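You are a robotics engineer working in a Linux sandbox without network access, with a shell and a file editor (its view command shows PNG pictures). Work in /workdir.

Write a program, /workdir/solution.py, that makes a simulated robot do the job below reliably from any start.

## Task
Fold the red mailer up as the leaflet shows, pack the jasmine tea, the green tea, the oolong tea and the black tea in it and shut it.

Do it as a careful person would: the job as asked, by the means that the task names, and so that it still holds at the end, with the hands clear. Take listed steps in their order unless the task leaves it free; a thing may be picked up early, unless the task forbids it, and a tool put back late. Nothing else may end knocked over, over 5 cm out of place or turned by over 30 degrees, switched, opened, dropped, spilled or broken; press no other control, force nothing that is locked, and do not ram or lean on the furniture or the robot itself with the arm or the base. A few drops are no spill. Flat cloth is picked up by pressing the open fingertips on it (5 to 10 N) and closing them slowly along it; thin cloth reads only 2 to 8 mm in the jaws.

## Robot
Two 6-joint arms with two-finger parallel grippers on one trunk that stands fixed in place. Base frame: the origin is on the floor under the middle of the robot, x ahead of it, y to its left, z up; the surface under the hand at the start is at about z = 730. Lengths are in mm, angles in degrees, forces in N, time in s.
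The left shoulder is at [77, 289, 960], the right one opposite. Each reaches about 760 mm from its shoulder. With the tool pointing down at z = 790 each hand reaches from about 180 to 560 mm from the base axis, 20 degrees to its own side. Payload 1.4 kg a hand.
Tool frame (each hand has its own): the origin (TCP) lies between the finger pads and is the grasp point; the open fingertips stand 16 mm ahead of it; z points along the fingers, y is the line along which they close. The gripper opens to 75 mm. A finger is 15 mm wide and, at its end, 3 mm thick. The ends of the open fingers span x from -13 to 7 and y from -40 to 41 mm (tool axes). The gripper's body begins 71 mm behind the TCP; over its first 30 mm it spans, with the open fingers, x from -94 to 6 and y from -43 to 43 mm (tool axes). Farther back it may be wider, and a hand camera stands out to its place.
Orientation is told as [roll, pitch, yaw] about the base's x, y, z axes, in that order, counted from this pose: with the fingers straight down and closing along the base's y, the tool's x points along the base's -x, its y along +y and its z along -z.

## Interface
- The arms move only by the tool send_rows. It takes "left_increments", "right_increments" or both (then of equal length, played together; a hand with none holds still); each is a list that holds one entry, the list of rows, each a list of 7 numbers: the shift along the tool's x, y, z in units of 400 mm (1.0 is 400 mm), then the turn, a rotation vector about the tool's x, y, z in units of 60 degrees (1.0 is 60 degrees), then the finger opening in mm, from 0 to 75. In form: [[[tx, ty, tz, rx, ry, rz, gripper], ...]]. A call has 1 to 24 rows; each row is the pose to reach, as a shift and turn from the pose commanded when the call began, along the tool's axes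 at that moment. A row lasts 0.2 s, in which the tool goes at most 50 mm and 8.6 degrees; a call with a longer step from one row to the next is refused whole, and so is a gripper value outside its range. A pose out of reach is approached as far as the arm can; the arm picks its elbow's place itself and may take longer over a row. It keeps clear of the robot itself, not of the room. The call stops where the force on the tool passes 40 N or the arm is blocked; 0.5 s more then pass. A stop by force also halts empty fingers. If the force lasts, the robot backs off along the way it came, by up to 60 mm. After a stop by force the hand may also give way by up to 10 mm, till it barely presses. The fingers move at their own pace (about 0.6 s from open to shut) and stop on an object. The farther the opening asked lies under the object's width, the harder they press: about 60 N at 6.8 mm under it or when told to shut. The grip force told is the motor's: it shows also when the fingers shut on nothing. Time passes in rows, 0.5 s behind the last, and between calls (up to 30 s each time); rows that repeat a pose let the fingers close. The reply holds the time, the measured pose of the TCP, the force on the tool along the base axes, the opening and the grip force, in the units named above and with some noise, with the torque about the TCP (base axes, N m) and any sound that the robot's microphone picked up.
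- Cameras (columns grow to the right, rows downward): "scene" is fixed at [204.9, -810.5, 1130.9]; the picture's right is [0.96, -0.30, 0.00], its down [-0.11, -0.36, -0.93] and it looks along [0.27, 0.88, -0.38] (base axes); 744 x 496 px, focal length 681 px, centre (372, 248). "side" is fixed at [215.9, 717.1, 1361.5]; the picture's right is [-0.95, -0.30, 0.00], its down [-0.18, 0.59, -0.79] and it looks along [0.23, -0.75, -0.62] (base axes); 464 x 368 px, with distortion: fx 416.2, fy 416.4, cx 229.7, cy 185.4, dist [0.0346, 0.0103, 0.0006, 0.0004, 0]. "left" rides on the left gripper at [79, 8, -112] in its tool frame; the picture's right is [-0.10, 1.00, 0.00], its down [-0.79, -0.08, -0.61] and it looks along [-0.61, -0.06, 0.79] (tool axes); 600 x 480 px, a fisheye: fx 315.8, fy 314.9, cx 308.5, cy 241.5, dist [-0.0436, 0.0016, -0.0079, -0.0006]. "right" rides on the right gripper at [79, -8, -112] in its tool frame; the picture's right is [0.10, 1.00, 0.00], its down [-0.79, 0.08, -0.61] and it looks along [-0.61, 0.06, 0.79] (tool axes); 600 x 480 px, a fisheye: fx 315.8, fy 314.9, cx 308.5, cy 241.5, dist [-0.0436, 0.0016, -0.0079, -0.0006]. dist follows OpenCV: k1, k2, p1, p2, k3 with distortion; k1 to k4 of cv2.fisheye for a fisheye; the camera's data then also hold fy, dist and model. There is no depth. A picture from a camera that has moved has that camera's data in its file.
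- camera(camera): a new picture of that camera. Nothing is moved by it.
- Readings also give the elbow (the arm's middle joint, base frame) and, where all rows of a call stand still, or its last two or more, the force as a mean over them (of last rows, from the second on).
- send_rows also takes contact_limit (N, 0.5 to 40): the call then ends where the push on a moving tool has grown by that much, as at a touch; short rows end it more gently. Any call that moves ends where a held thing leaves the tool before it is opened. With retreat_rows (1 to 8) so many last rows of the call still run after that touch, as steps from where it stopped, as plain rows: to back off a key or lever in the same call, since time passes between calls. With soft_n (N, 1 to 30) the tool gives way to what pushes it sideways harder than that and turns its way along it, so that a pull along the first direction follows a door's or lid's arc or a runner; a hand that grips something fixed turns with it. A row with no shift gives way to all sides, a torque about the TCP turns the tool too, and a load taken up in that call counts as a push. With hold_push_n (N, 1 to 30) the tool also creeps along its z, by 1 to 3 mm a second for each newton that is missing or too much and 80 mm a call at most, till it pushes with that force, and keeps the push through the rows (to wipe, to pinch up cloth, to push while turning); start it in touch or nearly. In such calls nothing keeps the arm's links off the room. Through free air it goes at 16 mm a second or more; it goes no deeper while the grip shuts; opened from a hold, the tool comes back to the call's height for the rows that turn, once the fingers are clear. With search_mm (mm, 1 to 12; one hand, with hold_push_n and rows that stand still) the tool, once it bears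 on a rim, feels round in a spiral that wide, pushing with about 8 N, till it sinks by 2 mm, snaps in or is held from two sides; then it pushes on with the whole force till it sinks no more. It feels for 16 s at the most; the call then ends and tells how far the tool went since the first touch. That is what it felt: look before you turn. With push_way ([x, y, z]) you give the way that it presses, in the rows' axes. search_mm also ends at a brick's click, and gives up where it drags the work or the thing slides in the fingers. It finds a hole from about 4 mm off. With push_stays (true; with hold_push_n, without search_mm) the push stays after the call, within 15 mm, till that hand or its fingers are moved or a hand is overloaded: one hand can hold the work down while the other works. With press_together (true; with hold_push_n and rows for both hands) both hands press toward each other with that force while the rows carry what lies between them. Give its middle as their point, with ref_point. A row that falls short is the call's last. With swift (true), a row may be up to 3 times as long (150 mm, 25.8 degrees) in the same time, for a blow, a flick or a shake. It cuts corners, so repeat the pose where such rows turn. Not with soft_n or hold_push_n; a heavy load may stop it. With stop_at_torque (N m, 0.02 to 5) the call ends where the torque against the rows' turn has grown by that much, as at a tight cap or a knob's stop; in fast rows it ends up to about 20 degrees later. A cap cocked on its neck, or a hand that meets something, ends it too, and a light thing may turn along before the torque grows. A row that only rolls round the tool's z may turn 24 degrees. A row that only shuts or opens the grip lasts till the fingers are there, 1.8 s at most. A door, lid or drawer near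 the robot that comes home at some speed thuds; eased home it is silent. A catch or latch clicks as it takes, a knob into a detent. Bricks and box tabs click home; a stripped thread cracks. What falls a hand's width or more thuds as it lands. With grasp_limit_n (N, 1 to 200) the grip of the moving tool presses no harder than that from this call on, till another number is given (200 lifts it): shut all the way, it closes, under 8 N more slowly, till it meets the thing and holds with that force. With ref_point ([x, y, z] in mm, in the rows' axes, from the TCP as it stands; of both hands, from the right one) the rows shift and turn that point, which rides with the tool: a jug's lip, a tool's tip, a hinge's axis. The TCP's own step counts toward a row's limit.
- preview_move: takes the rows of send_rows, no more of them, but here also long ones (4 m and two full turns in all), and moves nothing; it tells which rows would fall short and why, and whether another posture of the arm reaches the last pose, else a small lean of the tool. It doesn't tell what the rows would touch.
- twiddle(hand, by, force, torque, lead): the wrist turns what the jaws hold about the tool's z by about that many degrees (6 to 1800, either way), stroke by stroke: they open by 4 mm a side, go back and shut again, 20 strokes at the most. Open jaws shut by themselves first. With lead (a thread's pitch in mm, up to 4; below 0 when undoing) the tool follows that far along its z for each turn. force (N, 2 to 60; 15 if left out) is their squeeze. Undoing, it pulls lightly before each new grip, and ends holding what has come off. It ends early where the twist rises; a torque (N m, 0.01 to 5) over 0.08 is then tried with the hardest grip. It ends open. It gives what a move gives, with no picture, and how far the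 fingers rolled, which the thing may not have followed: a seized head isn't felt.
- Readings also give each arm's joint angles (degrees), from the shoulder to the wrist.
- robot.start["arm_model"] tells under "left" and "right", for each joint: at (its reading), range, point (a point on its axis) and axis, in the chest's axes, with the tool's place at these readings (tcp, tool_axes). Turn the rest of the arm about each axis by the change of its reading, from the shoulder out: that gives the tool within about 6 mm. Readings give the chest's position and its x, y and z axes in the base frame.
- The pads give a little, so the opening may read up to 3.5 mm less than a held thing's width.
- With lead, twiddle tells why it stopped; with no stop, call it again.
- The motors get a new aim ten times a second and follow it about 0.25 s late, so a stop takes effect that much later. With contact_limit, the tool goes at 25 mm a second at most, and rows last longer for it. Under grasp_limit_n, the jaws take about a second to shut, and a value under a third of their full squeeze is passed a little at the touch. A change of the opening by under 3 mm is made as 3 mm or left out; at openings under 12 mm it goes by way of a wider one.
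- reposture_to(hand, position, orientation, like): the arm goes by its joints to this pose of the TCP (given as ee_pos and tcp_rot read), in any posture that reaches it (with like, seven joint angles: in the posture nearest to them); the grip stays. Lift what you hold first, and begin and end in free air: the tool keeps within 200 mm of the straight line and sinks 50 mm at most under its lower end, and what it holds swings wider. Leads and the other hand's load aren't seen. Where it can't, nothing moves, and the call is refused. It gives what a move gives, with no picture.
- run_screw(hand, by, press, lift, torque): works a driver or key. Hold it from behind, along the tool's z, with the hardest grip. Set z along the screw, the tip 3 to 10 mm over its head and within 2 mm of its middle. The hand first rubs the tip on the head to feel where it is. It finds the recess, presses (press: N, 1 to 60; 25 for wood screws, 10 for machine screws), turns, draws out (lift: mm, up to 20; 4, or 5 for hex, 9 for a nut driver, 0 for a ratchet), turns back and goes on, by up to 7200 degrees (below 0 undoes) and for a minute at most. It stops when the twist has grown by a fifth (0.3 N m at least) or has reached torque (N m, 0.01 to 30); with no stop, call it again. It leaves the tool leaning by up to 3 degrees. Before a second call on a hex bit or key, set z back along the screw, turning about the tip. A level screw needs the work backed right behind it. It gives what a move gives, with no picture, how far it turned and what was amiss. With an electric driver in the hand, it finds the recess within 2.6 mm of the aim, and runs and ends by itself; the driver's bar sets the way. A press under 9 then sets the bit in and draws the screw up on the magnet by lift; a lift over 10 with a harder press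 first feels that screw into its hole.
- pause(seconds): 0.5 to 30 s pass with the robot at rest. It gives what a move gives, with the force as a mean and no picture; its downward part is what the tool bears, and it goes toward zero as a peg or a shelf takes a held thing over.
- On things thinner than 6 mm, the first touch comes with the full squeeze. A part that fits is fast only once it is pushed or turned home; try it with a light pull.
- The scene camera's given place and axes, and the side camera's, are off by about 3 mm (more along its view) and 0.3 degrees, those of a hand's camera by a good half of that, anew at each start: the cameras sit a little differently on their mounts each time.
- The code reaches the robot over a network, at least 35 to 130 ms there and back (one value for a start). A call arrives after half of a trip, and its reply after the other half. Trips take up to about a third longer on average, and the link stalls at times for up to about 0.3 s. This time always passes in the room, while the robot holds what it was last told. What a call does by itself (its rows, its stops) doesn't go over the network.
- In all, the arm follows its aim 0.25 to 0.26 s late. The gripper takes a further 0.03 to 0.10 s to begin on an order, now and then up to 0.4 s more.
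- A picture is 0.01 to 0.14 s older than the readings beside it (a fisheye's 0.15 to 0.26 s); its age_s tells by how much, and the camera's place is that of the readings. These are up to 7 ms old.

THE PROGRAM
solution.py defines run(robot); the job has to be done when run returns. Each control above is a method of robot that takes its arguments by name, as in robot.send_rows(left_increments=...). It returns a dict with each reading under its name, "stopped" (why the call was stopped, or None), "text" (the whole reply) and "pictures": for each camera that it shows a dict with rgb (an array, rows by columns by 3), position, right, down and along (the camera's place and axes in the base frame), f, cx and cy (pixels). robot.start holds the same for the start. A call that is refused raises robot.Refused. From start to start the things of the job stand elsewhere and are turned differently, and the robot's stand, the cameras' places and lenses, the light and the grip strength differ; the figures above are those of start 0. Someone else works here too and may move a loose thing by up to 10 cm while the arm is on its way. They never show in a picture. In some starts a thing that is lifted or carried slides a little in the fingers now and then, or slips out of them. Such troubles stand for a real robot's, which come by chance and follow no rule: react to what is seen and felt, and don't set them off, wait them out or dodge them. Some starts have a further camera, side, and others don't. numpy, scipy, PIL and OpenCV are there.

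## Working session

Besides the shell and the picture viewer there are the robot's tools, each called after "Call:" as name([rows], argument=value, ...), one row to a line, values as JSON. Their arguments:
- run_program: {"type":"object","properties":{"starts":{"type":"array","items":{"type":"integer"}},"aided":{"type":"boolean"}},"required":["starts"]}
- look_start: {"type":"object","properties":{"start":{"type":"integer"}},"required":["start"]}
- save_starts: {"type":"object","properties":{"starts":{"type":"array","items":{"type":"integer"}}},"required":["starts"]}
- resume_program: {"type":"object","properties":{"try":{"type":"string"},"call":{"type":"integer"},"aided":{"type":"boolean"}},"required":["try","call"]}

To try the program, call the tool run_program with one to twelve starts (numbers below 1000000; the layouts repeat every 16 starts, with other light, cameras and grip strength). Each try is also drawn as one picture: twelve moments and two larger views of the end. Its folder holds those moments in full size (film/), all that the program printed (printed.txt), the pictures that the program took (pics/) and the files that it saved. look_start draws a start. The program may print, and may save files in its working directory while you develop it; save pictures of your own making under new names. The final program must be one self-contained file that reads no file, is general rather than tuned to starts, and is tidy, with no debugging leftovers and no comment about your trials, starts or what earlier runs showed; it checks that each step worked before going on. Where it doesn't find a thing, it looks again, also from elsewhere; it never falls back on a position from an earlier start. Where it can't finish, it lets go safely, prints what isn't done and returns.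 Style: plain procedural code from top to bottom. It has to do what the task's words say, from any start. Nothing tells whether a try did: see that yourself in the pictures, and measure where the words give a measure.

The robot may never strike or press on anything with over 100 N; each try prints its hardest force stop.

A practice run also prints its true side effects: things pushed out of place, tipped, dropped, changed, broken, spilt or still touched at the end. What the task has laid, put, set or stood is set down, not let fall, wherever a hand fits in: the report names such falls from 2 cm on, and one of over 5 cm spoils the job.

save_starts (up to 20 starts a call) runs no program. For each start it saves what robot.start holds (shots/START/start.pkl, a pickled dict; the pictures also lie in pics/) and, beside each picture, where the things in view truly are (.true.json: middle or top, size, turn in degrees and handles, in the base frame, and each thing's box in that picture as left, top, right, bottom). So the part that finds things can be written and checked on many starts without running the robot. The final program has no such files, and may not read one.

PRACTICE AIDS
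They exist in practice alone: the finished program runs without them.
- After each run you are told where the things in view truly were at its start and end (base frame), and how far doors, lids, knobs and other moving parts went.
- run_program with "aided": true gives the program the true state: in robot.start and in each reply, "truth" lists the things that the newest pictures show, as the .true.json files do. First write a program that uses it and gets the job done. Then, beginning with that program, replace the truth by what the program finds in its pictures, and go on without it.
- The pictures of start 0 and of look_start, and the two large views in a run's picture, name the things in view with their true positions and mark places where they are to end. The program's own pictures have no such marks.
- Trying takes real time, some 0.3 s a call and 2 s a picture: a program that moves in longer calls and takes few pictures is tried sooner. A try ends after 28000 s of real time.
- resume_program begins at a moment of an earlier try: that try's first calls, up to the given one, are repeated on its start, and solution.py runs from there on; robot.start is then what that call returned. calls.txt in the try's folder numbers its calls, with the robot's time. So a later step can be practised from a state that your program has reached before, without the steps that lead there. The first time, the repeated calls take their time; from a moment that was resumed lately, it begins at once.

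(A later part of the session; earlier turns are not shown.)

```bash
cd /workdir; ls; wc -l src/*; cat solution.py; cat exp.py; cat final.py; cat build.py
```

```text
__pycache__
build.py
core.py
dev.py
dry.py
exp.py
final.py
geo.py
kin0.py
lib0.py
lib1.py
old
pics
runs
shots
solution.py
src
start0
steps.py
tmp
vis0.py
   93 src/a_math.py
   96 src/b_model.py
  412 src/c_arm.py
  368 src/d_see.py
  277 src/e_job.py
  704 src/f_steps.py
   83 src/g_run.py
 2033 total
import sys; sys.path.insert(0,'/workdir')
from exp import *
def run(robot): s.keep=1; whole(robot)
from dev import *
core.look=look; core.show=show; core.state=state
def slow_push(h, poses, forces, point=TIP, hold=0, n=2):
    for i in range(0,len(poses),n):
        _push(h,poses[i:i+n],forces[i:i+n],point,hold if i+n>=len(poses) else 0)
        a=s.arm[h]; o=OTHER[h]
        print('aim',apply(inv(s.box)@a.aim,point).round(),'err',(tip(h,point)-apply(inv(s.box)@a.aim,point)).round(),'ff',(a.force@s.box[:3,:3]).round(1),'holder',(tip(o)-apply(inv(s.box)@s.arm[o].aim,TIP)).round(),end=' '); state()
_push=core.push
def slow(on=True): core.push=slow_push if on else _push
core.slow=slow
core.true_angles=true_angles; core.true_box=true_box
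"core.py -> self-contained program"
import re,sys
t=open('/workdir/core.py').read()
t=t.replace('''

def trace(*what):
    pass
''','\n',1) if False else t
t=re.sub(r'\n\n\ndef trace\(\*what\):\n    pass\n','\n',t)
t=re.sub(r'^ *trace\(.*\)\n','',t,flags=re.M)
t=t.replace('''        except Trouble as trouble:
            if not tries_left:''','''        except Trouble:
            if not tries_left:''')
head='''"""Fold the red mailer, pack the four teas in it and shut it.

The mailer is kept as a model of hinged panels, which is fitted to the pictures before and after each move. The flat
blank also serves to calibrate the arms and the cameras. STEPS, at the end, lists the job; a step that is seen or felt
to have gone wrong is taken up again from what the cameras then show.
"""
'''
open(sys.argv[1] if len(sys.argv)>1 else '/workdir/solution.py','w').write(head+t)
import glob
src=''.join(open(f).read() for f in sorted(glob.glob('/workdir/src/[a-z]_*.py')))
open('/workdir/core.py','w').write(src)
```

```bash
cd /workdir; cat src/a_math.py src/b_model.py src/c_arm.py
```

```text
import re
from contextlib import suppress
from itertools import product
from types import SimpleNamespace

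import cv2
import numpy as np
from scipy.optimize import least_squares
from scipy.spatial.transform import Rotation

L, R = 'left', 'right'
HANDS = (L, R)
SIDE = {L: 1, R: -1}
OTHER = {L: R, R: L}
X, Y, Z = np.eye(3)
DOWN = np.diag([-1., 1, -1])
TIP, THROAT = (2, 0, 16), (13, 0, -72)
inv, norm = np.linalg.inv, np.linalg.norm
s = SimpleNamespace()


class Trouble(Exception):
    """A move could not be made as planned."""


# ---------------------------------------------------------------- poses

def rotm(axis, angle):
    K = np.array([[0, -axis[2], axis[1]], [axis[2], 0, -axis[0]], [-axis[1], axis[0], 0]])
    return np.eye(3) + np.sin(angle) * K + (1 - np.cos(angle)) * K @ K


def turn(axis, degrees):
    return rotm(axis, np.radians(degrees))


def rotvec(M):
    v = np.array([M[2, 1] - M[1, 2], M[0, 2] - M[2, 0], M[1, 0] - M[0, 1]]) / 2
    n = norm(v)
    return v if n < 1e-9 else v / n * np.arctan2(n, (np.trace(M[:3, :3]) - 1) / 2)


def unrotvec(v):
    n = norm(v)
    return rotm(v / n, n) if n > 1e-12 else np.eye(3)


def rigid(p, rot=np.eye(3)):
    M = np.eye(4)
    M[:3, :3], M[:3, 3] = rot, p
    return M


def twist(x):
    return rigid(x[:3], unrotvec(x[3:]))


def square(rot):
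    U, _, V = np.linalg.svd(rot)
    return U @ V


def apply(M, points):
    return np.asarray(points, float) @ M[:3, :3].T + M[:3, 3]


def between(A, B, t):
    return rigid(A[:3, 3] + (B[:3, 3] - A[:3, 3]) * t, A[:3, :3] @ unrotvec(rotvec(A[:3, :3].T @ B[:3, :3]) * t))


def apart(A, B):
    return norm(A[:3, 3] - B[:3, 3]), np.degrees(norm(rotvec(A[:3, :3].T @ B[:3, :3])))


def on_table(x, y, heading):
    return rigid([x, y, s.table], turn(Z, heading))


def heading(M):
    return np.degrees(np.arctan2(M[1, 0], M[0, 0]))


def wrap(degrees, period=360):
    return (degrees + period / 2) % period - period / 2


def cos(degrees):
    return np.cos(np.radians(degrees))


def sin(degrees):
    return np.sin(np.radians(degrees))


# ---------------------------------------------------------------- the mailer
# Its frame has the origin under the middle of the floor, x toward the lid and z up.
# A panel is (parent, point of its crease, direction away from the crease, outline when flat).

def mailer_panels():
    def whole(half):
        return half + [(u, -v) for u, v in half[::-1]]

    panels = {
        'floor': (None, None, None, whole([(-56, 92), (56, 92)])),
        'front': ('floor', (-56, 0), (-1, 0), whole([(-56, 90), (-114.5, 90), (-114.5, 10), (-111.5, 7), (-104.5, 2)])),
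        'back': ('floor', (56, 0), (1, 0), whole([(56, 90), (114.7, 90)])),
        'lid': ('back', (114.7, 0), (1, 0), whole([(114.7, 83.3), (224, 83.3)])),
        'tuck': ('lid', (224, 0), (1, 0), whole([(224, 78.5), (258, 78.5), (265, 77), (272, 72.5), (276, 66), (277.5, 58)]))}
    ear = [(59, 89), (112.5, 89), (111, 116), (97, 141.3), (62, 141.3), (59, 138)]
    wing = [(118.5, 82), (120, 93), (125, 103), (135, 114), (148, 123.5), (163, 132.5), (202.5, 132.5), (218.5, 84), (218.5, 82)]
    for side, g in SIDE.items():
        for name, parent, crease, outline in (
                ('front ear', 'front', 89, [(-u, v) for u, v in ear]),
                ('back ear', 'back', 89, ear),
                ('outer', 'floor', 92, [(-57, 92), (57, 92), (57, 150.5), (-57, 150.5)]),
                ('top', side + ' outer', 150.5, [(-55, 150.5), (55, 150.5), (55, 156.3), (-55, 156.3)]),
                ('inner', side + ' top', 156.3, [(-53.5, 156.3), (53.5, 156.3), (50.7, 213.3), (-50.7, 213.3)]),
                ('wing', 'lid', 82, wing)):
            panels[f'{side} {name}'] = (parent, (0, g * crease), (0, g), [(u, g * v) for u, v in outline])
    return panels


def flat_maps():
    """Maps of the flat blank, a pixel to the mm: which panel lies there, and how far each panel is."""
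    label = np.full((900, 900), 255, np.uint8)
    far = []
    for k, panel in enumerate(PANELS.values()):
        mask = np.zeros((900, 900), np.uint8)
        cv2.fillPoly(mask, [np.int32((np.array(panel[3])[:, ::-1] + 450) * 16)], 1, shift=4)
        label[mask > 0] = k
        far.append(cv2.distanceTransform(1 - mask, cv2.DIST_L2, 5))
    return label, np.array(far)


def rim_points():
    """Points round every panel: panel number, place, outward normal, and whether the card is cut there."""
    out = []
    for k, panel in enumerate(PANELS.values()):
        A = np.array(panel[3], float)
        B = np.roll(A, -1, 0)
        sense = np.sign((A[:, 0] * B[:, 1] - A[:, 1] * B[:, 0]).sum())
        for a, b in zip(A, B):
            count = int(norm(b - a) / 5)
            n = np.array([b[1] - a[1], a[0] - b[0]]) * sense / norm(b - a)
            for t in (np.arange(count) + .5) / max(count, 1):
                p = a + (b - a) * t
                out.append([k, *p, 1, *n, 0, LABEL[tuple(np.int32(p + n * 1.4 + 450.5))] in (255, k)])
    out = np.array(out)
    return out[:, 0].astype(int), out[:, 1:4], out[:, 4:7], out[:, 7] > 0


PANELS = mailer_panels()
NAMES = list(PANELS)
LABEL, FAR = flat_maps()
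RIM_PANEL, RIM_POINT, RIM_NORMAL, RIM_CUT = rim_points()
CREASE = dict(front=1.8, tuck=1.7, ear=.52, wing=1.05)  # N mm to the degree
TEA = np.array([46., 70, 20])
# Colours as tint() gives them, counted from the table's: mean and spread.
TABLE_TINT = (0, 0, -.1), (.028, .04, .3)
TEA_TINT = {'jasmine tea': ((-.08, .115, .17), (.055, .06, .3)), 'green tea': ((-.5, -.22, -.2), (.18, .22, .7)),
            'oolong tea': ((-.46, .62, -.4), (.18, .2, .7)), 'black tea': ((.04, -.05, -1.3), (.2, .22, .3))}


def folded(angles):
    """For each panel the transform from the flat blank to where these crease angles put it."""
    out = {}
    for name, (parent, p, d, _) in PANELS.items():
        out[name] = out[parent] if parent else np.eye(4)
        if parent and angles.get(name):
            rot, p = turn([d[1], -d[0], 0], angles[name]), np.array([*p, 1.])
            out[name] = out[parent] @ rigid(p - rot @ p, rot)
    return np.array(list(out.values()))


def lineage(name):
    """A panel and those between it and the floor."""
    return [name, *lineage(PANELS[name][0])] if name else []


def carried(name, angles):
    return folded(angles)[NAMES.index(name)]


def card_distance(points, folds):
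    """Distance from each point (mailer frame) to each panel."""
    q = (points[None] - folds[:, None, :3, 3]) @ folds[:, :3, :3]
    i = np.clip(q[..., :2] + 450.5, 0, 899).astype(int)
    return np.hypot(FAR[np.arange(len(folds))[:, None], i[..., 0], i[..., 1]], q[..., 2] - 1) - 1


# ---------------------------------------------------------------- the arms

JOINTS = [0, 1, 3, 4, 5, 6]
STIFFNESS = np.array([80, 80, 80, 10, 10, 10.])
PLAY = np.radians([.18, 0, 0, 0, .13, .1])
SAG = np.radians([0, 0, .1, .3, .1, 0])
FINGER = np.array([(5.5, 14.5), (-1.5, 14.5), (5, 5), (-10, 5), (4, -5), (-8, -5), (-18, -5), (3, -15), (-12, -15), (-26, -15),
                   (2, -27), (-18, -27), (-38, -27), (0, -39), (-25, -39), (-55, -39), (-2, -51), (-25, -51), (-50, -51),
                   (-75, -48), (-95, -51)])
PALM = np.array([(x, y, -76, 16) for x in (-80, -56, -32, -8) for y in (-30, 0, 30)] + [(-72, 0, -98, 18)]
                + [(-44, 0, z, 31) for z in (-100, -125, -150)] + [(15, 0, -122, 8), (45, 0, -122, 8), (85, 0, -120, 22)])


def read_chain(start, h):
    m = start['arm_model'][h]
    chest = rigid(np.round(start['chest position']), square(np.array(start['chest axes']).T))
    axes = np.array(m['axis'])[JOINTS] @ chest[:3, :3].T
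    return SimpleNamespace(zero=np.radians(m['at'])[JOINTS], points=apply(chest, m['point'])[JOINTS],
                           axes=axes / norm(axes, axis=1)[:, None],
                           tool=chest @ rigid(m['tcp'], square(np.array(m['tool_axes']).T)))


def corrected(chain, offsets, base):
    return SimpleNamespace(zero=chain.zero - offsets, points=apply(base, chain.points),
                           axes=chain.axes @ base[:3, :3].T, tool=base @ chain.tool)


def forward(chain, q):
    """Tool pose, and the places and directions of the joint axes."""
    rot, shift, points, axes = np.eye(3), np.zeros(3), [], []
    for axis, point, angle in zip(chain.axes, chain.points, q - chain.zero):
        axes.append(rot @ axis)
        points.append(rot @ point + shift)
        step = rotm(axis, angle)
        shift = shift + rot @ (point - step @ point)
        rot = rot @ step
    return rigid(shift, rot) @ chain.tool, np.array(points), np.array(axes)


def jacobian(chain, q):
    M, points, axes = forward(chain, q)
    return M, np.vstack([np.cross(axes, M[:3, 3] - points).T, axes.T])


def inverse(chain, M, q):
    """Joint angles near q for the tool pose M; None where there are none."""
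    weight = np.array([1, 1, 1, 200, 200, 200.])
    for _ in range(30):
        F, J = jacobian(chain, q)
        e = np.r_[M[:3, 3] - F[:3, 3], rotvec(M[:3, :3] @ F[:3, :3].T)] * weight
        if np.abs(e).max() < .02:
            return q
        J = J * weight[:, None]
        d = np.linalg.solve(J.T @ J + np.eye(6) * 4, J.T @ e)
        q = q + d * min(1, .4 / np.abs(d).max())
    return None


def gravity(chain, q):
    """Torque (N m) of the arm's weight about each joint."""
    M, P, axes = forward(chain, q)
    centres = np.array([(P[1] + P[2]) / 2, (P[2] + P[3]) / 2, P[4], M[:3] @ [-35, 0, -110, 1]])
    masses = np.array([1.2, 1, .8, 1]) * (np.arange(6)[:, None] <= [1, 2, 3, 5])
    return -np.cross(axes, masses @ centres - masses.sum(1)[:, None] * P)[:, 2] / 102


def spare(a, q):
    """Degrees left to the nearest joint limit."""
    return -99 if q is None else np.degrees(np.minimum(q - a.range[:, 0], a.range[:, 1] - q)).min()


def posture(h, M):
    """Joint angles for the true tool pose M, in the arm's usual posture."""
    a = s.arm[h]
    wrist = M[:3] @ [-44, 0, -150, 1] - a.read.points[0]
    q = np.radians([0, 35, 95, 45, 90, 0])
    q[0] = -np.arctan2(wrist[1], wrist[0])
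    F, _, axes = forward(a.true, q)
    q[5] = np.clip(rotvec(M[:3, :3] @ F[:3, :3].T) @ axes[5], -2, 2)
    return inverse(a.true, M, q)


def within_limits(h, q):
    """Joint angles that keep the fingertips where q has them, with the wrist turned back from its limits."""
    a = s.arm[h]
    if spare(a, q) < -12:
        raise Trouble(f'the {h} hand cannot take that pose')
    goal, kept = apply(forward(a.true, q)[0], TIP), np.clip(q, *(a.range + np.radians([4.5, -4.5])).T)
    for _ in range(4 * (kept != q).any()):
        M, points, axes = forward(a.true, kept)
        kept[:3] += np.linalg.solve(np.cross(axes[:3], apply(M, TIP) - points[:3]).T, goal - apply(M, TIP))
    return kept


def hand_balls(gap):
    """Balls (x, y, z, radius) that fill the gripper and its camera, in the tool frame."""
    r = np.minimum((3 + (14.5 - FINGER[:, 1]) * .28) / 2, np.interp(FINGER[:, 0], [-95, -50], [6, 11]))
    rails = [(x, g * max(54 - gap / 2, 30), -78, 8) for x in (-6, -82) for g in (-1, 1)]
    return np.vstack([np.c_[FINGER[:, 0], g * (gap / 2 + r), FINGER[:, 1], r] for g in (-1, 1)] + [PALM, rails])


def arm_balls(chain, q, gap):
    M, P, axes = forward(chain, q)
    hand = hand_balls(gap)
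    out = axes[4] * np.sign(axes[4] @ (P[4] - P[5]))
    links = [(*(P[4] + out * k), 31) for k in (-35, -5, 20)] + [(*((P[3] + P[4]) / 2), 35)]
    links += [(*(P[3] + (P[2] - P[3]) * k), 42) for k in np.linspace(0, 1, 6)]
    return np.vstack([np.c_[apply(M, hand[:, :3]), hand[:, 3]], links])


def balls_now(h):
    a = s.arm[h]
    return arm_balls(a.true, a.q, a.gap)


def upper_arm(h):
    points = forward(s.arm[h].true, s.arm[h].q)[1]
    return np.c_[np.linspace(points[1], points[2], 8), np.full(8, 42)]


def ball_gap(A, B):
    return (norm(A[:, None, :3] - B[None, :, :3], axis=2) - A[:, None, 3] - B[None, :, 3]).min()


def stand_gap(balls):
    return (np.hypot(np.maximum(balls[:, 0] - 170, 0), np.maximum(balls[:, 2] - 850, 0)) - balls[:, 3]).min()


def room(balls, other, folds):
    """Distances from an arm to the other arm, the robot's stand, the leaflet, the table, the mailer and the teas."""
    p, r = balls[:, :3], balls[:, 3]
    height = p[:, 2] - s.table
    out = {'arm': ball_gap(balls, other) - 10,
           'stand': stand_gap(balls),
           'leaflet': (s.far + .4 * height - p[:, 0] - r).min(),
           'table': (height - r).min(),
           'mailer': (card_distance(apply(inv(s.box), p), folds) - r).min()}
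    for name, place in s.teas.items():
        out[name] = (norm(np.maximum(np.abs(apply(inv(place), p) - [0, 0, 10]) - TEA / 2, 0), axis=1) - r).min()
    return out


def ease(h, poses, gap=40, but=None):
    """How well an arm takes these poses: the least of the degrees to a joint's limit and the mm to anything in the way."""
    a, q, least = s.arm[h], None, 99
    beyond = max(0, s.teas[but][0, 3] + 60 - s.far) if but else 0
    for M in poses:
        q = posture(h, M) if q is None else inverse(a.true, M, q)
        if spare(a, q) < 0:
            return -99
        gaps = room(arm_balls(a.true, q, gap), np.zeros((1, 4)), np.eye(4)[None])
        least = min(least, spare(a, q), np.degrees(q[2]) - 38, gaps['stand'], stand_gap(arm_balls(a.read, q, gap)),
                    gaps['leaflet'] + beyond, *(gaps[name] + 9 for name in s.teas if name != but))
    return least


# ---------------------------------------------------------------- talking to the robot

def reading(reply, h):
    rot = Rotation.from_euler('xyz', reply[h + '_tcp_rot'], degrees=True).as_matrix()
    return rigid(reply[h + '_ee_pos'], rot @ DOWN)


def camera_pose(picture):
    return rigid(picture['position'], square(np.stack([picture[k] for k in ('right', 'down', 'along')], 1)))


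def note(reply):
    """Keep the reply, and where the joints truly stand, with their play and sag."""
    s.reply = reply
    s.heard += reply['text'].lower().count('click')
    for h, a in s.arm.items():
        rough = np.radians(reply[h + '_joint angles'])[JOINTS]
        q = inverse(a.read, reading(reply, h), rough)
        q = rough if q is None else q
        a.play = np.clip(a.play - (q - a.motors), -PLAY, PLAY)
        a.motors = q
        a.q = q + a.play + SAG * gravity(a.read, q)


def call(name, **arguments):
    try:
        reply = getattr(s.robot, name)(**arguments)
    except s.robot.Refused as refusal:
        raise Trouble(f'{name} was refused: {refusal}')
    if name != 'camera':
        note(reply)
    return reply


def tool(h):
    return forward(s.arm[h].true, s.arm[h].q)[0]


def tip(h, point=TIP):
    """Where a point of the tool is, in the mailer's frame."""
    return apply(inv(s.box) @ tool(h), point)


def opening(h):
    return s.reply[h + '_finger_gap']


def rest(h):
    """Drop the push of a hand and make its commanded pose known again."""
    a, M = s.arm[h], reading(s.reply, h)
    call('reposture_to', hand=h, position=M[:3, 3].tolist(),
         orientation=Rotation.from_matrix(M[:3, :3] @ DOWN).as_euler('xyz', degrees=True).tolist())
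    a.command, a.aim, a.aim_q, a.force, a.way = M, tool(h), a.q, np.zeros(3), np.zeros(6)


def begin(robot):
    start = robot.start
    s.robot, s.arm, s.heard, s.table, s.angles, s.teas, s.sightings = robot, {}, 0, 730., {}, {}, []
    s.far, s.calibrated, s.curled, s.latched, s.packed, s.missed = 650, False, set(), set(), [], []
    s.fixed = {c: camera_pose(p) for c, p in start['pictures'].items() if c not in HANDS}
    for h in HANDS:
        chain, mount = read_chain(start, h), inv(reading(start, h)) @ camera_pose(start['pictures'][h])
        s.arm[h] = SimpleNamespace(read=chain, true=chain, range=np.radians(start['arm_model'][h]['range'])[JOINTS],
                                   motors=np.radians(start[h + '_joint angles'])[JOINTS], play=np.zeros(6),
                                   gap=start[h + '_finger_gap'], lever=TIP, holds=None, told_mount=mount, mount=mount)
    note(start)
    for h in HANDS:
        rest(h)


def send(plans, **options):
    """Turn planned joint angles into rows and send them. The robot's stop for a thing that has left the jaws is passed
    over where they are not meant to hold anything, and so is its stop for a blocked arm at the end of a wanted press."""
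    poses = [{h: (forward(s.arm[h].read, row.told)[0], row.gap) for h, row in zip(plans, rows)} for rows in zip(*plans.values())]
    pressing, repeats = any(rows[-1].force.any() or s.arm[h].holds for h, rows in plans.items()), 0
    while poses:
        rows, last = [], {h: s.arm[h].command for h in plans}
        for i, pose in enumerate(poses):
            parts = int(max(max(np.divide(apart(last[h], pose[h][0]), (48, 8.3))) for h in plans)) + 1
            rows += [(i + (k + 1) // parts, {h: (between(last[h], M, (k + 1) / parts), gap) for h, (M, gap) in pose.items()})
                     for k in range(parts)]
            last = {h: pose[h][0] for h in plans}
        rows, arguments = rows[:24], {}
        for h in plans:
            steps = [(inv(s.arm[h].command) @ row[h][0], row[h][1]) for _, row in rows]
            arguments[h + '_increments'] = [[[*(D[:3, 3] / 400).tolist(), *(np.degrees(rotvec(D)) / 60).tolist(), float(np.clip(gap, 0, 75))]
                                             for D, gap in steps]]
        reply = call('send_rows', **arguments, **options)
        stop = re.search(r'stopped in row (\d+)', reply['text'])
        done, end = rows[min(int(stop[1]), len(rows)) - 1 if stop else -1]
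        parted = any(f'({h} hand): the held thing left' in reply['text'] and not a.holds for h, a in s.arm.items())
        pressed = 'was blocked' in reply['text'] and pressing and end is rows[-1][1]
        for h in plans:
            s.arm[h].command, s.arm[h].gap = end[h][0], end[h][1]
        idle = {h: a.command for h, a in s.arm.items() if h not in plans and a.force.any() and reply['stopped']}
        for h, a in s.arm.items() if reply['stopped'] else ():
            a.command = reading(reply, h)
        if 'short by' in reply['text'] or reply['stopped'] and not parted and not pressed:
            raise Trouble(f"the move ended early: {reply['stopped'] or 'out of reach'}")
        for h, M in idle.items():
            a = s.arm[h]
            send({h: [SimpleNamespace(told=inverse(a.read, M, a.motors), gap=a.gap, force=a.force)]})
        again = parted or pressed and not repeats and 'hold_push_n' not in options
        poses, repeats = poses[min(done, len(poses) - 1) if again else done:], repeats + pressed


def plan(h, path, gaps=None, forces=None, hold=1, lever=None, against=None):
    """Commands that lead the tool through true poses. They run ahead by the joints' friction, by the forces wanted at
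    the tool's point lever, and by what it takes to withstand the pushes (place, force) listed in against."""
    a = s.arm[h]
    count = len(path)
    lever = a.lever if lever is None else lever

    def per_row(value, now):
        value = np.array(now if value is None else value, float)
        if value.ndim == np.ndim(now):
            value = np.linspace(now, value, count + 1)[1:]
        return list(value) + [value[-1]] * (count + hold - len(value))

    q, rows = a.aim_q, []
    since, way = q if a.force.any() else a.q, a.way
    for i, (M, gap, force) in enumerate(zip(list(path) + [path[-1]] * hold, per_row(gaps, a.gap), per_row(forces, a.force))):
        q = within_limits(h, inverse(a.true, M, q))
        moving = np.abs(q - since) > np.radians(.12)
        way = np.where(moving, np.sign(q - since), way * (.6 if i < count else 1))
        since = np.where(moving, q, since)
        load = gravity(a.true, q)
        friction = np.radians([.4, .35, .3, .9, .95, 1] + np.abs(load) * [0, .1, .11, .25, 1, 0])
        wrench = np.r_[force, np.cross(M[:3, :3] @ lever, force)]
        if against:
            place, push = against[min(i, count - 1)]
            wrench -= np.r_[push, np.cross(place - M[:3, 3], push)]
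        told = q - SAG * load + way * (friction + PLAY) + jacobian(a.true, q)[1].T @ wrench / 1000 / STIFFNESS
        told = np.clip(told, *(a.range + np.radians([1.3, -1.3])).T)
        rows.append(SimpleNamespace(aim=M, q=q, told=told, gap=gap, force=force, lever=lever, way=way))
    return rows


def play(plans, **options):
    """Run the plans of one hand or of both."""
    for i in range(len(next(iter(plans.values())))):
        true, told = [], []
        for h, a in s.arm.items():
            row = plans[h][i] if h in plans else SimpleNamespace(q=a.q, told=a.motors, gap=a.gap)
            true.append(arm_balls(a.true, row.q, row.gap))
            told.append(arm_balls(a.read, row.told, row.gap))
        if min(ball_gap(*true), ball_gap(*told) + 15) < 3:
            raise Trouble('the hands would meet')
    send(plans, **options)
    for h, rows in plans.items():
        a, end = s.arm[h], rows[-1]
        a.aim, a.aim_q, a.force, a.lever, a.way = end.aim, end.q, end.force, end.lever, end.way
    for h, a in s.arm.items():
        if a.holds and opening(h) < .7:
            raise Trouble(f'the {h} hand has lost the {a.holds[0]}')


def follow(h, path, gaps=None, forces=None, hold=1, lever=None, **options):
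    play({h: plan(h, path, gaps, forces, hold, lever)}, **options)


def go(h, *poses, step=30, gap=None, force=None, hold=1, **options):
    """Straight moves through the poses, at most step mm to a row."""
    path, A = [], s.arm[h].aim
    for B in poses:
        count = int(max(np.divide(apart(A, B), (step, 6)))) + 1
        path += [between(A, B, (i + 1) / count) for i in range(count)]
        A = B
    follow(h, path, gap, force, hold, **options)


def backed(M, back=0, up=0):
    """The tool pose M drawn back along the fingers and lifted."""
    return rigid([0, 0, up]) @ M @ rigid([0, 0, -back])


def travel(h, M, gap=None, hold=2):
    """A free move to M by way of the joints, round whatever is known to be in the way."""
    a = s.arm[h]
    gap = a.gap if gap is None else gap
    first, last = a.aim_q, within_limits(h, posture(h, M))
    if norm(first - last) < .01 and gap == a.gap:
        return
    if tool(OTHER[h])[2, 3] > s.table + 240 and ball_gap(arm_balls(a.true, last, gap), balls_now(OTHER[h])) < 60:
        travel(OTHER[h], rigid([290, -SIDE[h] * 430, 1010], turn(Y, -25) @ DOWN))
    other, folds = balls_now(OTHER[h]), folded(s.angles)

    def free(q):
        balls = arm_balls(a.true, q, max(gap, a.gap, 46 * bool(a.holds)))
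        if a.holds:
            corners = apply(forward(a.true, q)[0] @ inv(a.holds[1]), [(x, y, 10) for x in (-13, 13) for y in (-25, 0, 25)])
            balls = np.vstack([balls, np.c_[corners, np.full(6, 12)]])
        return np.array(list(room(balls, other, folds).values()))

    def leg(p, q, step):
        count = int(max(np.divide(apart(forward(a.true, p)[0], forward(a.true, q)[0]), (step, step / 6)).max(),
                        np.degrees(np.abs(q - p).max()) * 6 / step)) + 1
        return list(np.linspace(p, q, count + 1)[1:])

    ends = [(forward(a.true, q)[0], free(q)) for q in (first, last)]

    def passable(p, q):
        for k in leg(p, q, 18)[::-1]:
            here = forward(a.true, k)[0]
            need = np.minimum(20, np.min([gaps - 2 + .1 * apart(end, here)[0] for end, gaps in ends], 0))
            if (free(k) < need).any():
                return False
        return True

    def detours(end):
        poses = [backed(end, back, up) for back, up in ((0, 30), (40, 0), (20, 60), (80, 0), (50, 110), (120, 40), (0, 170))]
        return [q for q in (posture(h, P) for P in poses) if spare(a, q) > 4]

    route = [first, last]
    if not passable(first, last):
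        outs = [first] + [q for q in detours(ends[0][0]) if passable(first, q)]
        ins = [last] + [q for q in detours(ends[1][0]) if passable(q, last)]
        pairs = sorted(((p, q) for p in outs for q in ins), key=lambda pq: norm(pq[0] - first) + norm(pq[1] - last))
        route = next(([first, p, q, last] for p, q in pairs if passable(p, q)), None)
        for height in (900, 970):
            for y in (150, 300, 420):
                via = posture(h, rigid([360, SIDE[h] * y, height], turn(Y, -20) @ DOWN)) if route is None else None
                p = None if via is None else next((p for p in outs if passable(p, via)), None)
                q = None if p is None else next((q for q in ins if passable(via, q)), None)
                route = route if q is None else [first, p, via, q, last]
        if route is None:
            raise Trouble(f'no free way for the {h} hand')
    joints = [k for p, q in zip(route, route[1:]) if p is not q for k in leg(p, q, 40) + [q]]
    follow(h, [forward(a.true, q)[0] for q in joints], gap, np.zeros(3), hold)


def attitude(h, yaw=0, pitch=0, lean=0):
    """Yaw turns the fingers' sloping side inward, pitch points them toward that side, lean points them inward."""
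    return turn(Z, -SIDE[h] * yaw) @ turn(Y, -pitch) @ turn(X, -SIDE[h] * lean)


def at(p, rot, point=TIP, frame=None):
    """The tool pose that has the given point of the tool at p of the mailer's frame."""
    rot = rot @ DOWN
    return (s.box if frame is None else frame) @ rigid(np.array(p, float) - rot @ point, rot)


def pointing(azimuth, tilt, spin=0):
    """The fingers tilted from straight down toward an azimuth, after a spin about the vertical."""
    return turn(Z, azimuth) @ turn(Y, -tilt) @ turn(Z, spin - azimuth)


def grasp(name, along, reach, slant=0, toe=1):
    """The tool round a panel of the flat blank: the tips reach mm from its crease, the fingers slanted along the crease."""
    _, p, d, _ = PANELS[name]
    d = np.array([*d, 0.])
    e = np.abs(np.cross(Z, d))
    x, z = -toe * (e * cos(slant) + d * sin(slant)), e * sin(slant) - d * cos(slant)
    rot = np.stack([x, np.cross(z, x), z], 1)
    return rigid([*p, 1] + d * reach + e * along - rot @ TIP, rot)
```

```bash
cd /workdir; cat src/e_job.py src/g_run.py
```

```text
# ---------------------------------------------------------------- basic moves

def bend(name):
    return s.angles.get(name, 0)


def aimed(h, azimuth, tilt, spin):
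    """An attitude given for the left hand, mirrored for the right."""
    return pointing(SIDE[h] * azimuth, tilt, SIDE[h] * spin)


def park(h):
    travel(h, rigid([330, SIDE[h] * 230, 1010], turn(Y, -25) @ turn(X, -SIDE[h] * 10) @ DOWN))


def grip(h, force):
    """Shut the jaws with that force, wait till they stand still, and tell their opening."""
    go(h, s.arm[h].aim, gap=[0], hold=2, grasp_limit_n=force)
    for _ in range(5):
        before = opening(h)
        call('pause', seconds=.5)
        if before - opening(h) < .5:
            break
    return opening(h)


def estimate(views, box, angles, unsure, loose):
    """The mailer's place and creases that fit the views: sought near box and, if that fits badly, far and wide."""
    fits = []
    for span in (0, 120):
        place, bent = scan_mailer(views, box, angles, {n: unsure.get(n, 3) for n in loose}, span)
        fine = {n: min(unsure.get(n, 5), 5) for n in loose if n in unsure or bent[n] != angles.get(n, 0)}
        fits.append(fit_mailer(views, place, bent, (4, 4, 2), fine, (1, .3), (8, 6, 4, 3)))
        if fits[-1].quality > .72:
            break
    return max(fits, key=lambda fit: fit.quality - .05 * (fit is not fits[0]))


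def loose_creases():
    fast = {f'{h} {n}' for h in s.latched for n in ('outer', 'inner', 'front ear', 'back ear')} | {'left top', 'right top'}
    fast |= {n for a in s.arm.values() if a.holds and a.holds[0] in PANELS for n in lineage(a.holds[0]) if 'inner' in n or 'outer' in n}
    return [n for n in NAMES[1:] if n not in fast and (len(s.latched) < 2 or n not in ('front', 'back'))]


def survey(hands, unsure=None, views=()):
    """Look, and bring the mailer's place and its creases up to date; unsure tells by how much a crease may be off."""
    fit = estimate([*views, *map(snap, (*s.fixed, *hands))], s.box, s.angles, unsure or {}, loose_creases())
    if fit.quality < .4:
        raise Trouble('the mailer does not look as it should')
    fit.moved = max(np.divide(apart(s.box, fit.box), (12, 5))) > 1
    s.box, s.angles = fit.box, fit.angles
    for h, a in s.arm.items():
        if a.holds and a.holds[0] in PANELS and apart(s.box @ carried(a.holds[0], s.angles) @ a.holds[1], a.aim)[0] > 18:
            raise Trouble(f'the mailer has slid in the {h} hand')
    return fit


def approach(h, pose, gap, unsure=None):
    """Travel to a pose given in the mailer's frame, and look from there whether the mailer is still where it was."""
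    for _ in range(3):
        travel(h, s.box @ pose, gap, hold=3)
        if not survey([h], unsure).moved:
            return
    raise Trouble('the mailer does not keep its place')


def local(M):
    return inv(s.box) @ M


def require(name, least):
    if bend(name) < least:
        raise Trouble(f'the crease of the {name} stands at only {bend(name):.0f} degrees')


def lever_pose(foot, inward, rot, roll, gap, up=0):
    """The hand with its inner fingertip on foot, rolled about that tip so that the outer finger rises."""
    side = np.sign((rot @ DOWN)[:, 1] @ inward)
    return at(np.array([*foot[:2], 2 + up]), turn(np.cross(Z, inward), roll) @ rot, (5, side * gap / 2, 16))


def wrench(h, name, foot, width, rot, rolls):
    """Crease a flat flap with one hand: a fingertip pins the card at foot and the other finger lifts the flap's edge.
    Where that finger slips over the edge, it is dipped lower at the next stroke."""
    inward = -np.array([*PANELS[name][2], 0.])
    side = np.sign((rot @ DOWN)[:, 1] @ inward)
    foot, shift, dip, strokes = np.array([*foot, 0.]), np.zeros(3), -1.8, list(rolls)

    def pose(roll, gap, up=0):
        return lever_pose(foot + shift, inward, rot, roll, gap, up)

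    approach(h, local(pose(-10, 72, 55)), 72)
    go(h, pose(0, 72, 25), hold=2)
    while strokes and dip > -7:
        for _ in range(3):
            go(h, pose(dip, 72, -1), step=8, gap=[72])
            go(h, pose(dip, 72), force=-Z * 10.3 / max(norm(rot[:2, 2]), .515), lever=(2, side * 28, 16), hold=2)
            miss = (tip(h, (5, side * 36, 16)) - foot) * [1, 1, 0]
            if abs(miss @ inward) < 3 and norm(miss) < 9:
                break
            shift -= miss * .8
            go(h, pose(0, 72, 6), force=[np.zeros(3)])
        roll = strokes[0] / 2
        path = [pose(dip, width)] * 8 + [pose(k, width) for k in np.linspace(dip, roll, int(roll / 6) + 2)[1:]]
        follow(h, path, [0], lever=(4, side * 29, 16), hold=0, grasp_limit_n=8)
        gap = opening(h)
        if gap > .55 * width:
            roll = strokes.pop(0)
            go(h, pose(roll, gap), lever=(5, side * gap / 2, 16), hold=0)
        else:
            dip -= 1.5
        trace('top', h, (5, side * (opening(h) / 2 + 1), 16))
        go(h, pose(roll, 72, 3), gap=[72], force=np.zeros(3), hold=2)
        shift -= miss * .8
        go(h, pose(0, 72, 6), hold=0)
    go(h, pose(-10, 72, 55), hold=2)
    s.angles[name] = .6 * rolls[-1]
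    survey([h], {name: 15})
    require(name, .5 * rolls[-1])


def sprung(most):
    """Where a crease comes to rest after it has been bent that far."""
    return max(0, .58 * (most - 15))


def arc(name, along, radius, keys, point=TIP):
    """Tool poses that lead a point of the tool along a panel's outer face as it turns; keys are (angle, attitude)."""
    _, p, d, _ = PANELS[name]
    spot = np.array([*p, -1.]) + np.array([*d, 0]) * radius + np.abs([d[1], d[0], 0]) * along
    poses, forces = [], []
    for (a, A), (b, B) in zip(keys, keys[1:]):
        count = int(max(abs(b - a) / 11, np.degrees(norm(rotvec(A.T @ B))) / 6)) + 1
        for t in np.arange(len(poses) > 0, count + 1) / count:
            angle = a + (b - a) * t
            C = carried(name, {**s.angles, name: angle})
            spring = max(0, angle - max(bend(name), sprung(max(k for k, _ in keys) if b < a else angle)))
            poses.append(at(apply(C, spot), A @ unrotvec(rotvec(A.T @ B) * t), point))
            forces.append(s.box[:3, :3] @ C[:3, 2] * CREASE[name.split()[-1]] * (spring + min(spring, 15)) / radius)
    return poses, forces


def push(h, poses, forces, point=TIP, hold=0):
    """Lead a point of the tool along poses with these forces, while a hand that holds the mailer braces against them."""
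    plans, other = {h: plan(h, poses, forces=forces, lever=point, hold=hold)}, s.arm[OTHER[h]]
    if other.holds:
        pushes = [(apply(M, point), force * [1, 1, 0]) for M, force in zip(poses, forces)]
        plans[OTHER[h]] = plan(OTHER[h], [other.aim] * len(poses), hold=hold, against=pushes)
    play(plans)


def lead(h, poses, forces, point=TIP):
    """Push along poses, and every few rows shift the path by what the finger has lagged. Tells the last shift."""
    shift = np.zeros(3)
    for rows in np.array_split(np.arange(len(poses)), (len(poses) + 2) // 3) + [[-1]]:
        push(h, [rigid(shift) @ poses[i] for i in rows], [forces[i] for i in rows], point, hold=1)
        lag = apply(poses[rows[-1]], point) - apply(tool(h), point)
        shift += .8 * lag
        shift *= min(1, 20 / norm(shift))
    return shift


def overfold(h, name, along, radius, keys, point=TIP):
    """Push a panel over with a fingertip, far enough for its crease to stay upright, and let it come back."""
    poses, forces = arc(name, along, radius, keys, point)
    top = int(np.argmax(norm(forces, axis=1))) + 1
    shift = lead(h, poses[:top], forces[:top], point)
    trace('over', h, point)
    push(h, [rigid(shift * k) @ M for k, M in zip(np.linspace(.7, 0, len(poses) - top), poses[top:])], forces[top:], point)
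    s.angles[name] = max(bend(name), sprung(max(k for k, _ in keys)))


def sweep(h, name, along, radius, table):
    """Bring the shut fingers behind a flap from its free edge and overfold it; the table holds (angle, *attitude)."""
    angles, attitudes = zip(*[(row[0], aimed(h, *row[1:])) for row in table])
    start = max(angles[0], min(bend(name), 80) - 20)
    k = max(1, np.searchsorted(angles[:np.argmax(angles)], start + 1))
    first = between(rigid(0, attitudes[k - 1]), rigid(0, attitudes[k]), (start - angles[k - 1]) / (angles[k] - angles[k - 1]))
    keys = [(start, first[:3, :3]), *zip(angles[k:], attitudes[k:])]
    travel(h, backed(arc(name, along, 62, keys)[0][0], 10, 10), 0)
    go(h, *(arc(name, along, r, keys)[0][0] for r in (62, radius)), step=12)
    overfold(h, name, along, radius, keys)
    go(h, backed(s.arm[h].aim, 55, 10), force=np.zeros(3), hold=2)


def fold(h, name, along, radius, table, enough):
    """Sweep a flap over till its crease is seen to stay at enough degrees. A sweep that has shoved the mailer does not count."""
    parent = PANELS[name][0]
    for _ in range(3):
        before = bend(name)
        if before < enough:
            sweep(h, name, along, radius, table)
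            if 'ear' in name and bend(name) > 70 and not s.latched:
                s.angles[parent] -= 12
            if survey([h], {name: 10, parent: 8 if 'ear' in name else 4}).moved:
                s.angles[name] = min(before, bend(name))
    require(name, enough - 6)


def mixed(first, last, t):
    return {n: first.get(n, 0) * (1 - t) + last.get(n, first.get(n, 0)) * t for n in {**first, **last}}


def clear_of_table(M, gap, height=8):
    """The tool pose M, lifted so far that the open hand keeps that height above the table."""
    balls = hand_balls(gap)
    return backed(M, up=max(0, s.table + height - (apply(M, balls[:, :3])[:, 2] - balls[:, 3]).min()))


def take(h, name, G, angles=None, way=None, gap=30, force=40, unsure=None):
    """Bring the open jaws round a panel, along the fingers or from the given way, and grip it with its creases at angles."""
    def poses():
        M = s.box @ carried(name, {**s.angles, **(angles or {})}) @ G
        inside = clear_of_table(M, gap)
        return M, inside, backed(inside, 40) if way is None else rigid(s.box[:3, :3] @ way) @ inside

    approach(h, local(backed(poses()[2], up=15)), gap, unsure)
    M, inside, outside = poses()
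    go(h, backed(outside, up=3), inside, step=10, hold=2)
    grip(h, force)
    go(h, M, hold=1)
    trace('took', h)
    if not .7 < opening(h) < 12:
        raise Trouble(f'the {h} hand has missed the {name}')
    s.angles.update(angles or {})
    s.arm[h].holds = name, G


def held_path(h, angles, box, count):
    name, G = s.arm[h].holds
    return [between(s.box, box, t) @ carried(name, mixed(s.angles, angles, t)) @ G for t in np.arange(1, count + 1) / count]


def swing(hands, angles, box=None, hold=1, down=0):
    """Bend creases to these angles, and slide the mailer to box, by the panels that the hands hold."""
    box = s.box if box is None else box
    count = int(max(sum(abs(v - bend(n)) for n, v in angles.items()) / 7, *np.divide(apart(s.box, box), (20, 4)))) + 1
    play({h: plan(h, held_path(h, angles, box, count), forces=[-Z * down], hold=hold, lever=(0, 0, 0)) for h in hands})
    s.box = box
    s.angles.update(angles)
    trace('swung', hands[0])


def anchor(h, force=9):
    """Press the side that the hand holds down on the table."""
    go(h, s.arm[h].aim, force=-Z * force, lever=(2, 0, 42), hold=2)


def regrip(h, G, force):
    """Loosen the jaws, push them deeper onto the panel, turn them about their tips to the grasp G and grip again."""
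    a = s.arm[h]
    name, a.holds = a.holds[0], None
    last = s.box @ carried(name, s.angles) @ G @ rigid(TIP)
    first = rigid(last[:3, 3], a.aim[:3, :3])
    go(h, a.aim, gap=[14], hold=0)
    go(h, first @ inv(rigid(TIP)), step=8, hold=0)
    follow(h, [between(first, last, t) @ inv(rigid(TIP)) for t in np.arange(1, 9) / 8])
    if grip(h, force) < .7:
        raise Trouble(f'the {h} hand has lost the {name}')
    trace('regripped', h)
    a.holds = name, G


def let_go(h, gap=30, back=45, up=10):
    """Stop pushing, open the jaws and draw them back."""
    a = s.arm[h]
    a.holds = None
    if a.force.any():
        go(h, a.aim, force=np.zeros(3), hold=1)
    go(h, a.aim, gap=[gap], hold=0)
    go(h, backed(a.aim, back, up), step=15, hold=1)


def trace(*what):
    pass


# ---------------------------------------------------------------- the job

def put_down(h):
    """Set the tea that a hand holds on a free spot of the table."""
    name, level = s.arm[h].holds
    spots = [on_table(x, SIDE[h] * y, 0) for x in (380, 440, 500) for y in (200, 260)]
    spot = min(spots, key=lambda M: crowding(name, M) + max(0, 190 - norm(local(M)[:2, 3])))
    M = max((spot @ rigid(0, turn(Z, yaw)) @ level for yaw in (90, -90)), key=lambda P: ease(h, [P], 56))
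    travel(h, backed(M, 10, 40))
    go(h, M, step=5, hold=2)


def stand_clear():
    """Stop pushing, set down or let go what the hands hold, and draw them back."""
    for h in HANDS:
        rest(h)
    for h, a in s.arm.items():
        if a.holds and a.holds[0] in TEA_TINT and opening(h) > 30:
            put_down(h)
        a.holds = None
        for back, up in ((55, 20), (20, 55), (0, 70)) if tool(h)[2, 3] < s.table + 240 else ():
            with suppress(Trouble):
                let_go(h, min(75, max(36, opening(h) + 12)), back, up)
                break
    for h in HANDS:
        park(h)


def look_round():
    """Survey the mailer from several sides, with every loose crease in doubt."""
    views = []
    for h in HANDS:
        if h not in s.latched and bend(h + ' top') > 20:
            s.angles.update({h + ' outer': 60, h + ' top': 45, h + ' inner': 75})
        for position, rot in (([400, SIDE[h] * 210, 930], attitude(h, 0, 20, 35)), ([320, SIDE[h] * 90, 930], attitude(h, 20, 5))):
            travel(h, rigid(position, rot @ DOWN), 75, hold=3)
            views.append(snap(h))
        park(h)
    survey((), {name: 12 for name in loose_creases()}, views)


def persist(step, *arguments):
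    """Do a step; where it goes wrong, let go, look afresh and take it up again from what is seen."""
    for tries_left in (3, 2, 1, 0):
        try:
            if tries_left < 3:
                stand_clear()
                if s.calibrated:
                    look_round()
            return step(*arguments)
        except Trouble as trouble:
            if not tries_left:
                raise
            trace(f'TROUBLE {trouble}')


def curl_sides():
    for side in (s.first, OTHER[s.first]):
        if side not in s.curled or max(np.divide(apart(s.box, station(40, 6, s.work_x)), (40, 15))) > 1:
            curl_side(side)


STEPS = [('find the mailer', find_and_calibrate), ('make room', make_room), ('crease the sides', curl_sides),
         ('raise the back wall', raise_back), ('raise the front wall', raise_front),
         ('fold the left ears', left_ears), ('fold the right ears', right_ears),
         ('roll in the left wall', left_wall), ('roll in the right wall', right_wall),
         *((f'pack the {name}', pack, name) for name in TEA_TINT),
         ('fold the flaps of the lid', fold_flaps), ('fold the last wing', fold_last_wing), ('shut the lid', shut, L)]


def run(robot):
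    begin(robot)
    for k, (_, *step) in enumerate(STEPS):
        try:
            persist(*step)
        except Trouble as trouble:
            print(f'Stopped because {trouble}. Not done: ' + ', '.join(title for title, *_ in STEPS[k:]) + '.')
            with suppress(Trouble):
                stand_clear()
            return
    print('The mailer is folded, packed and shut.')
```

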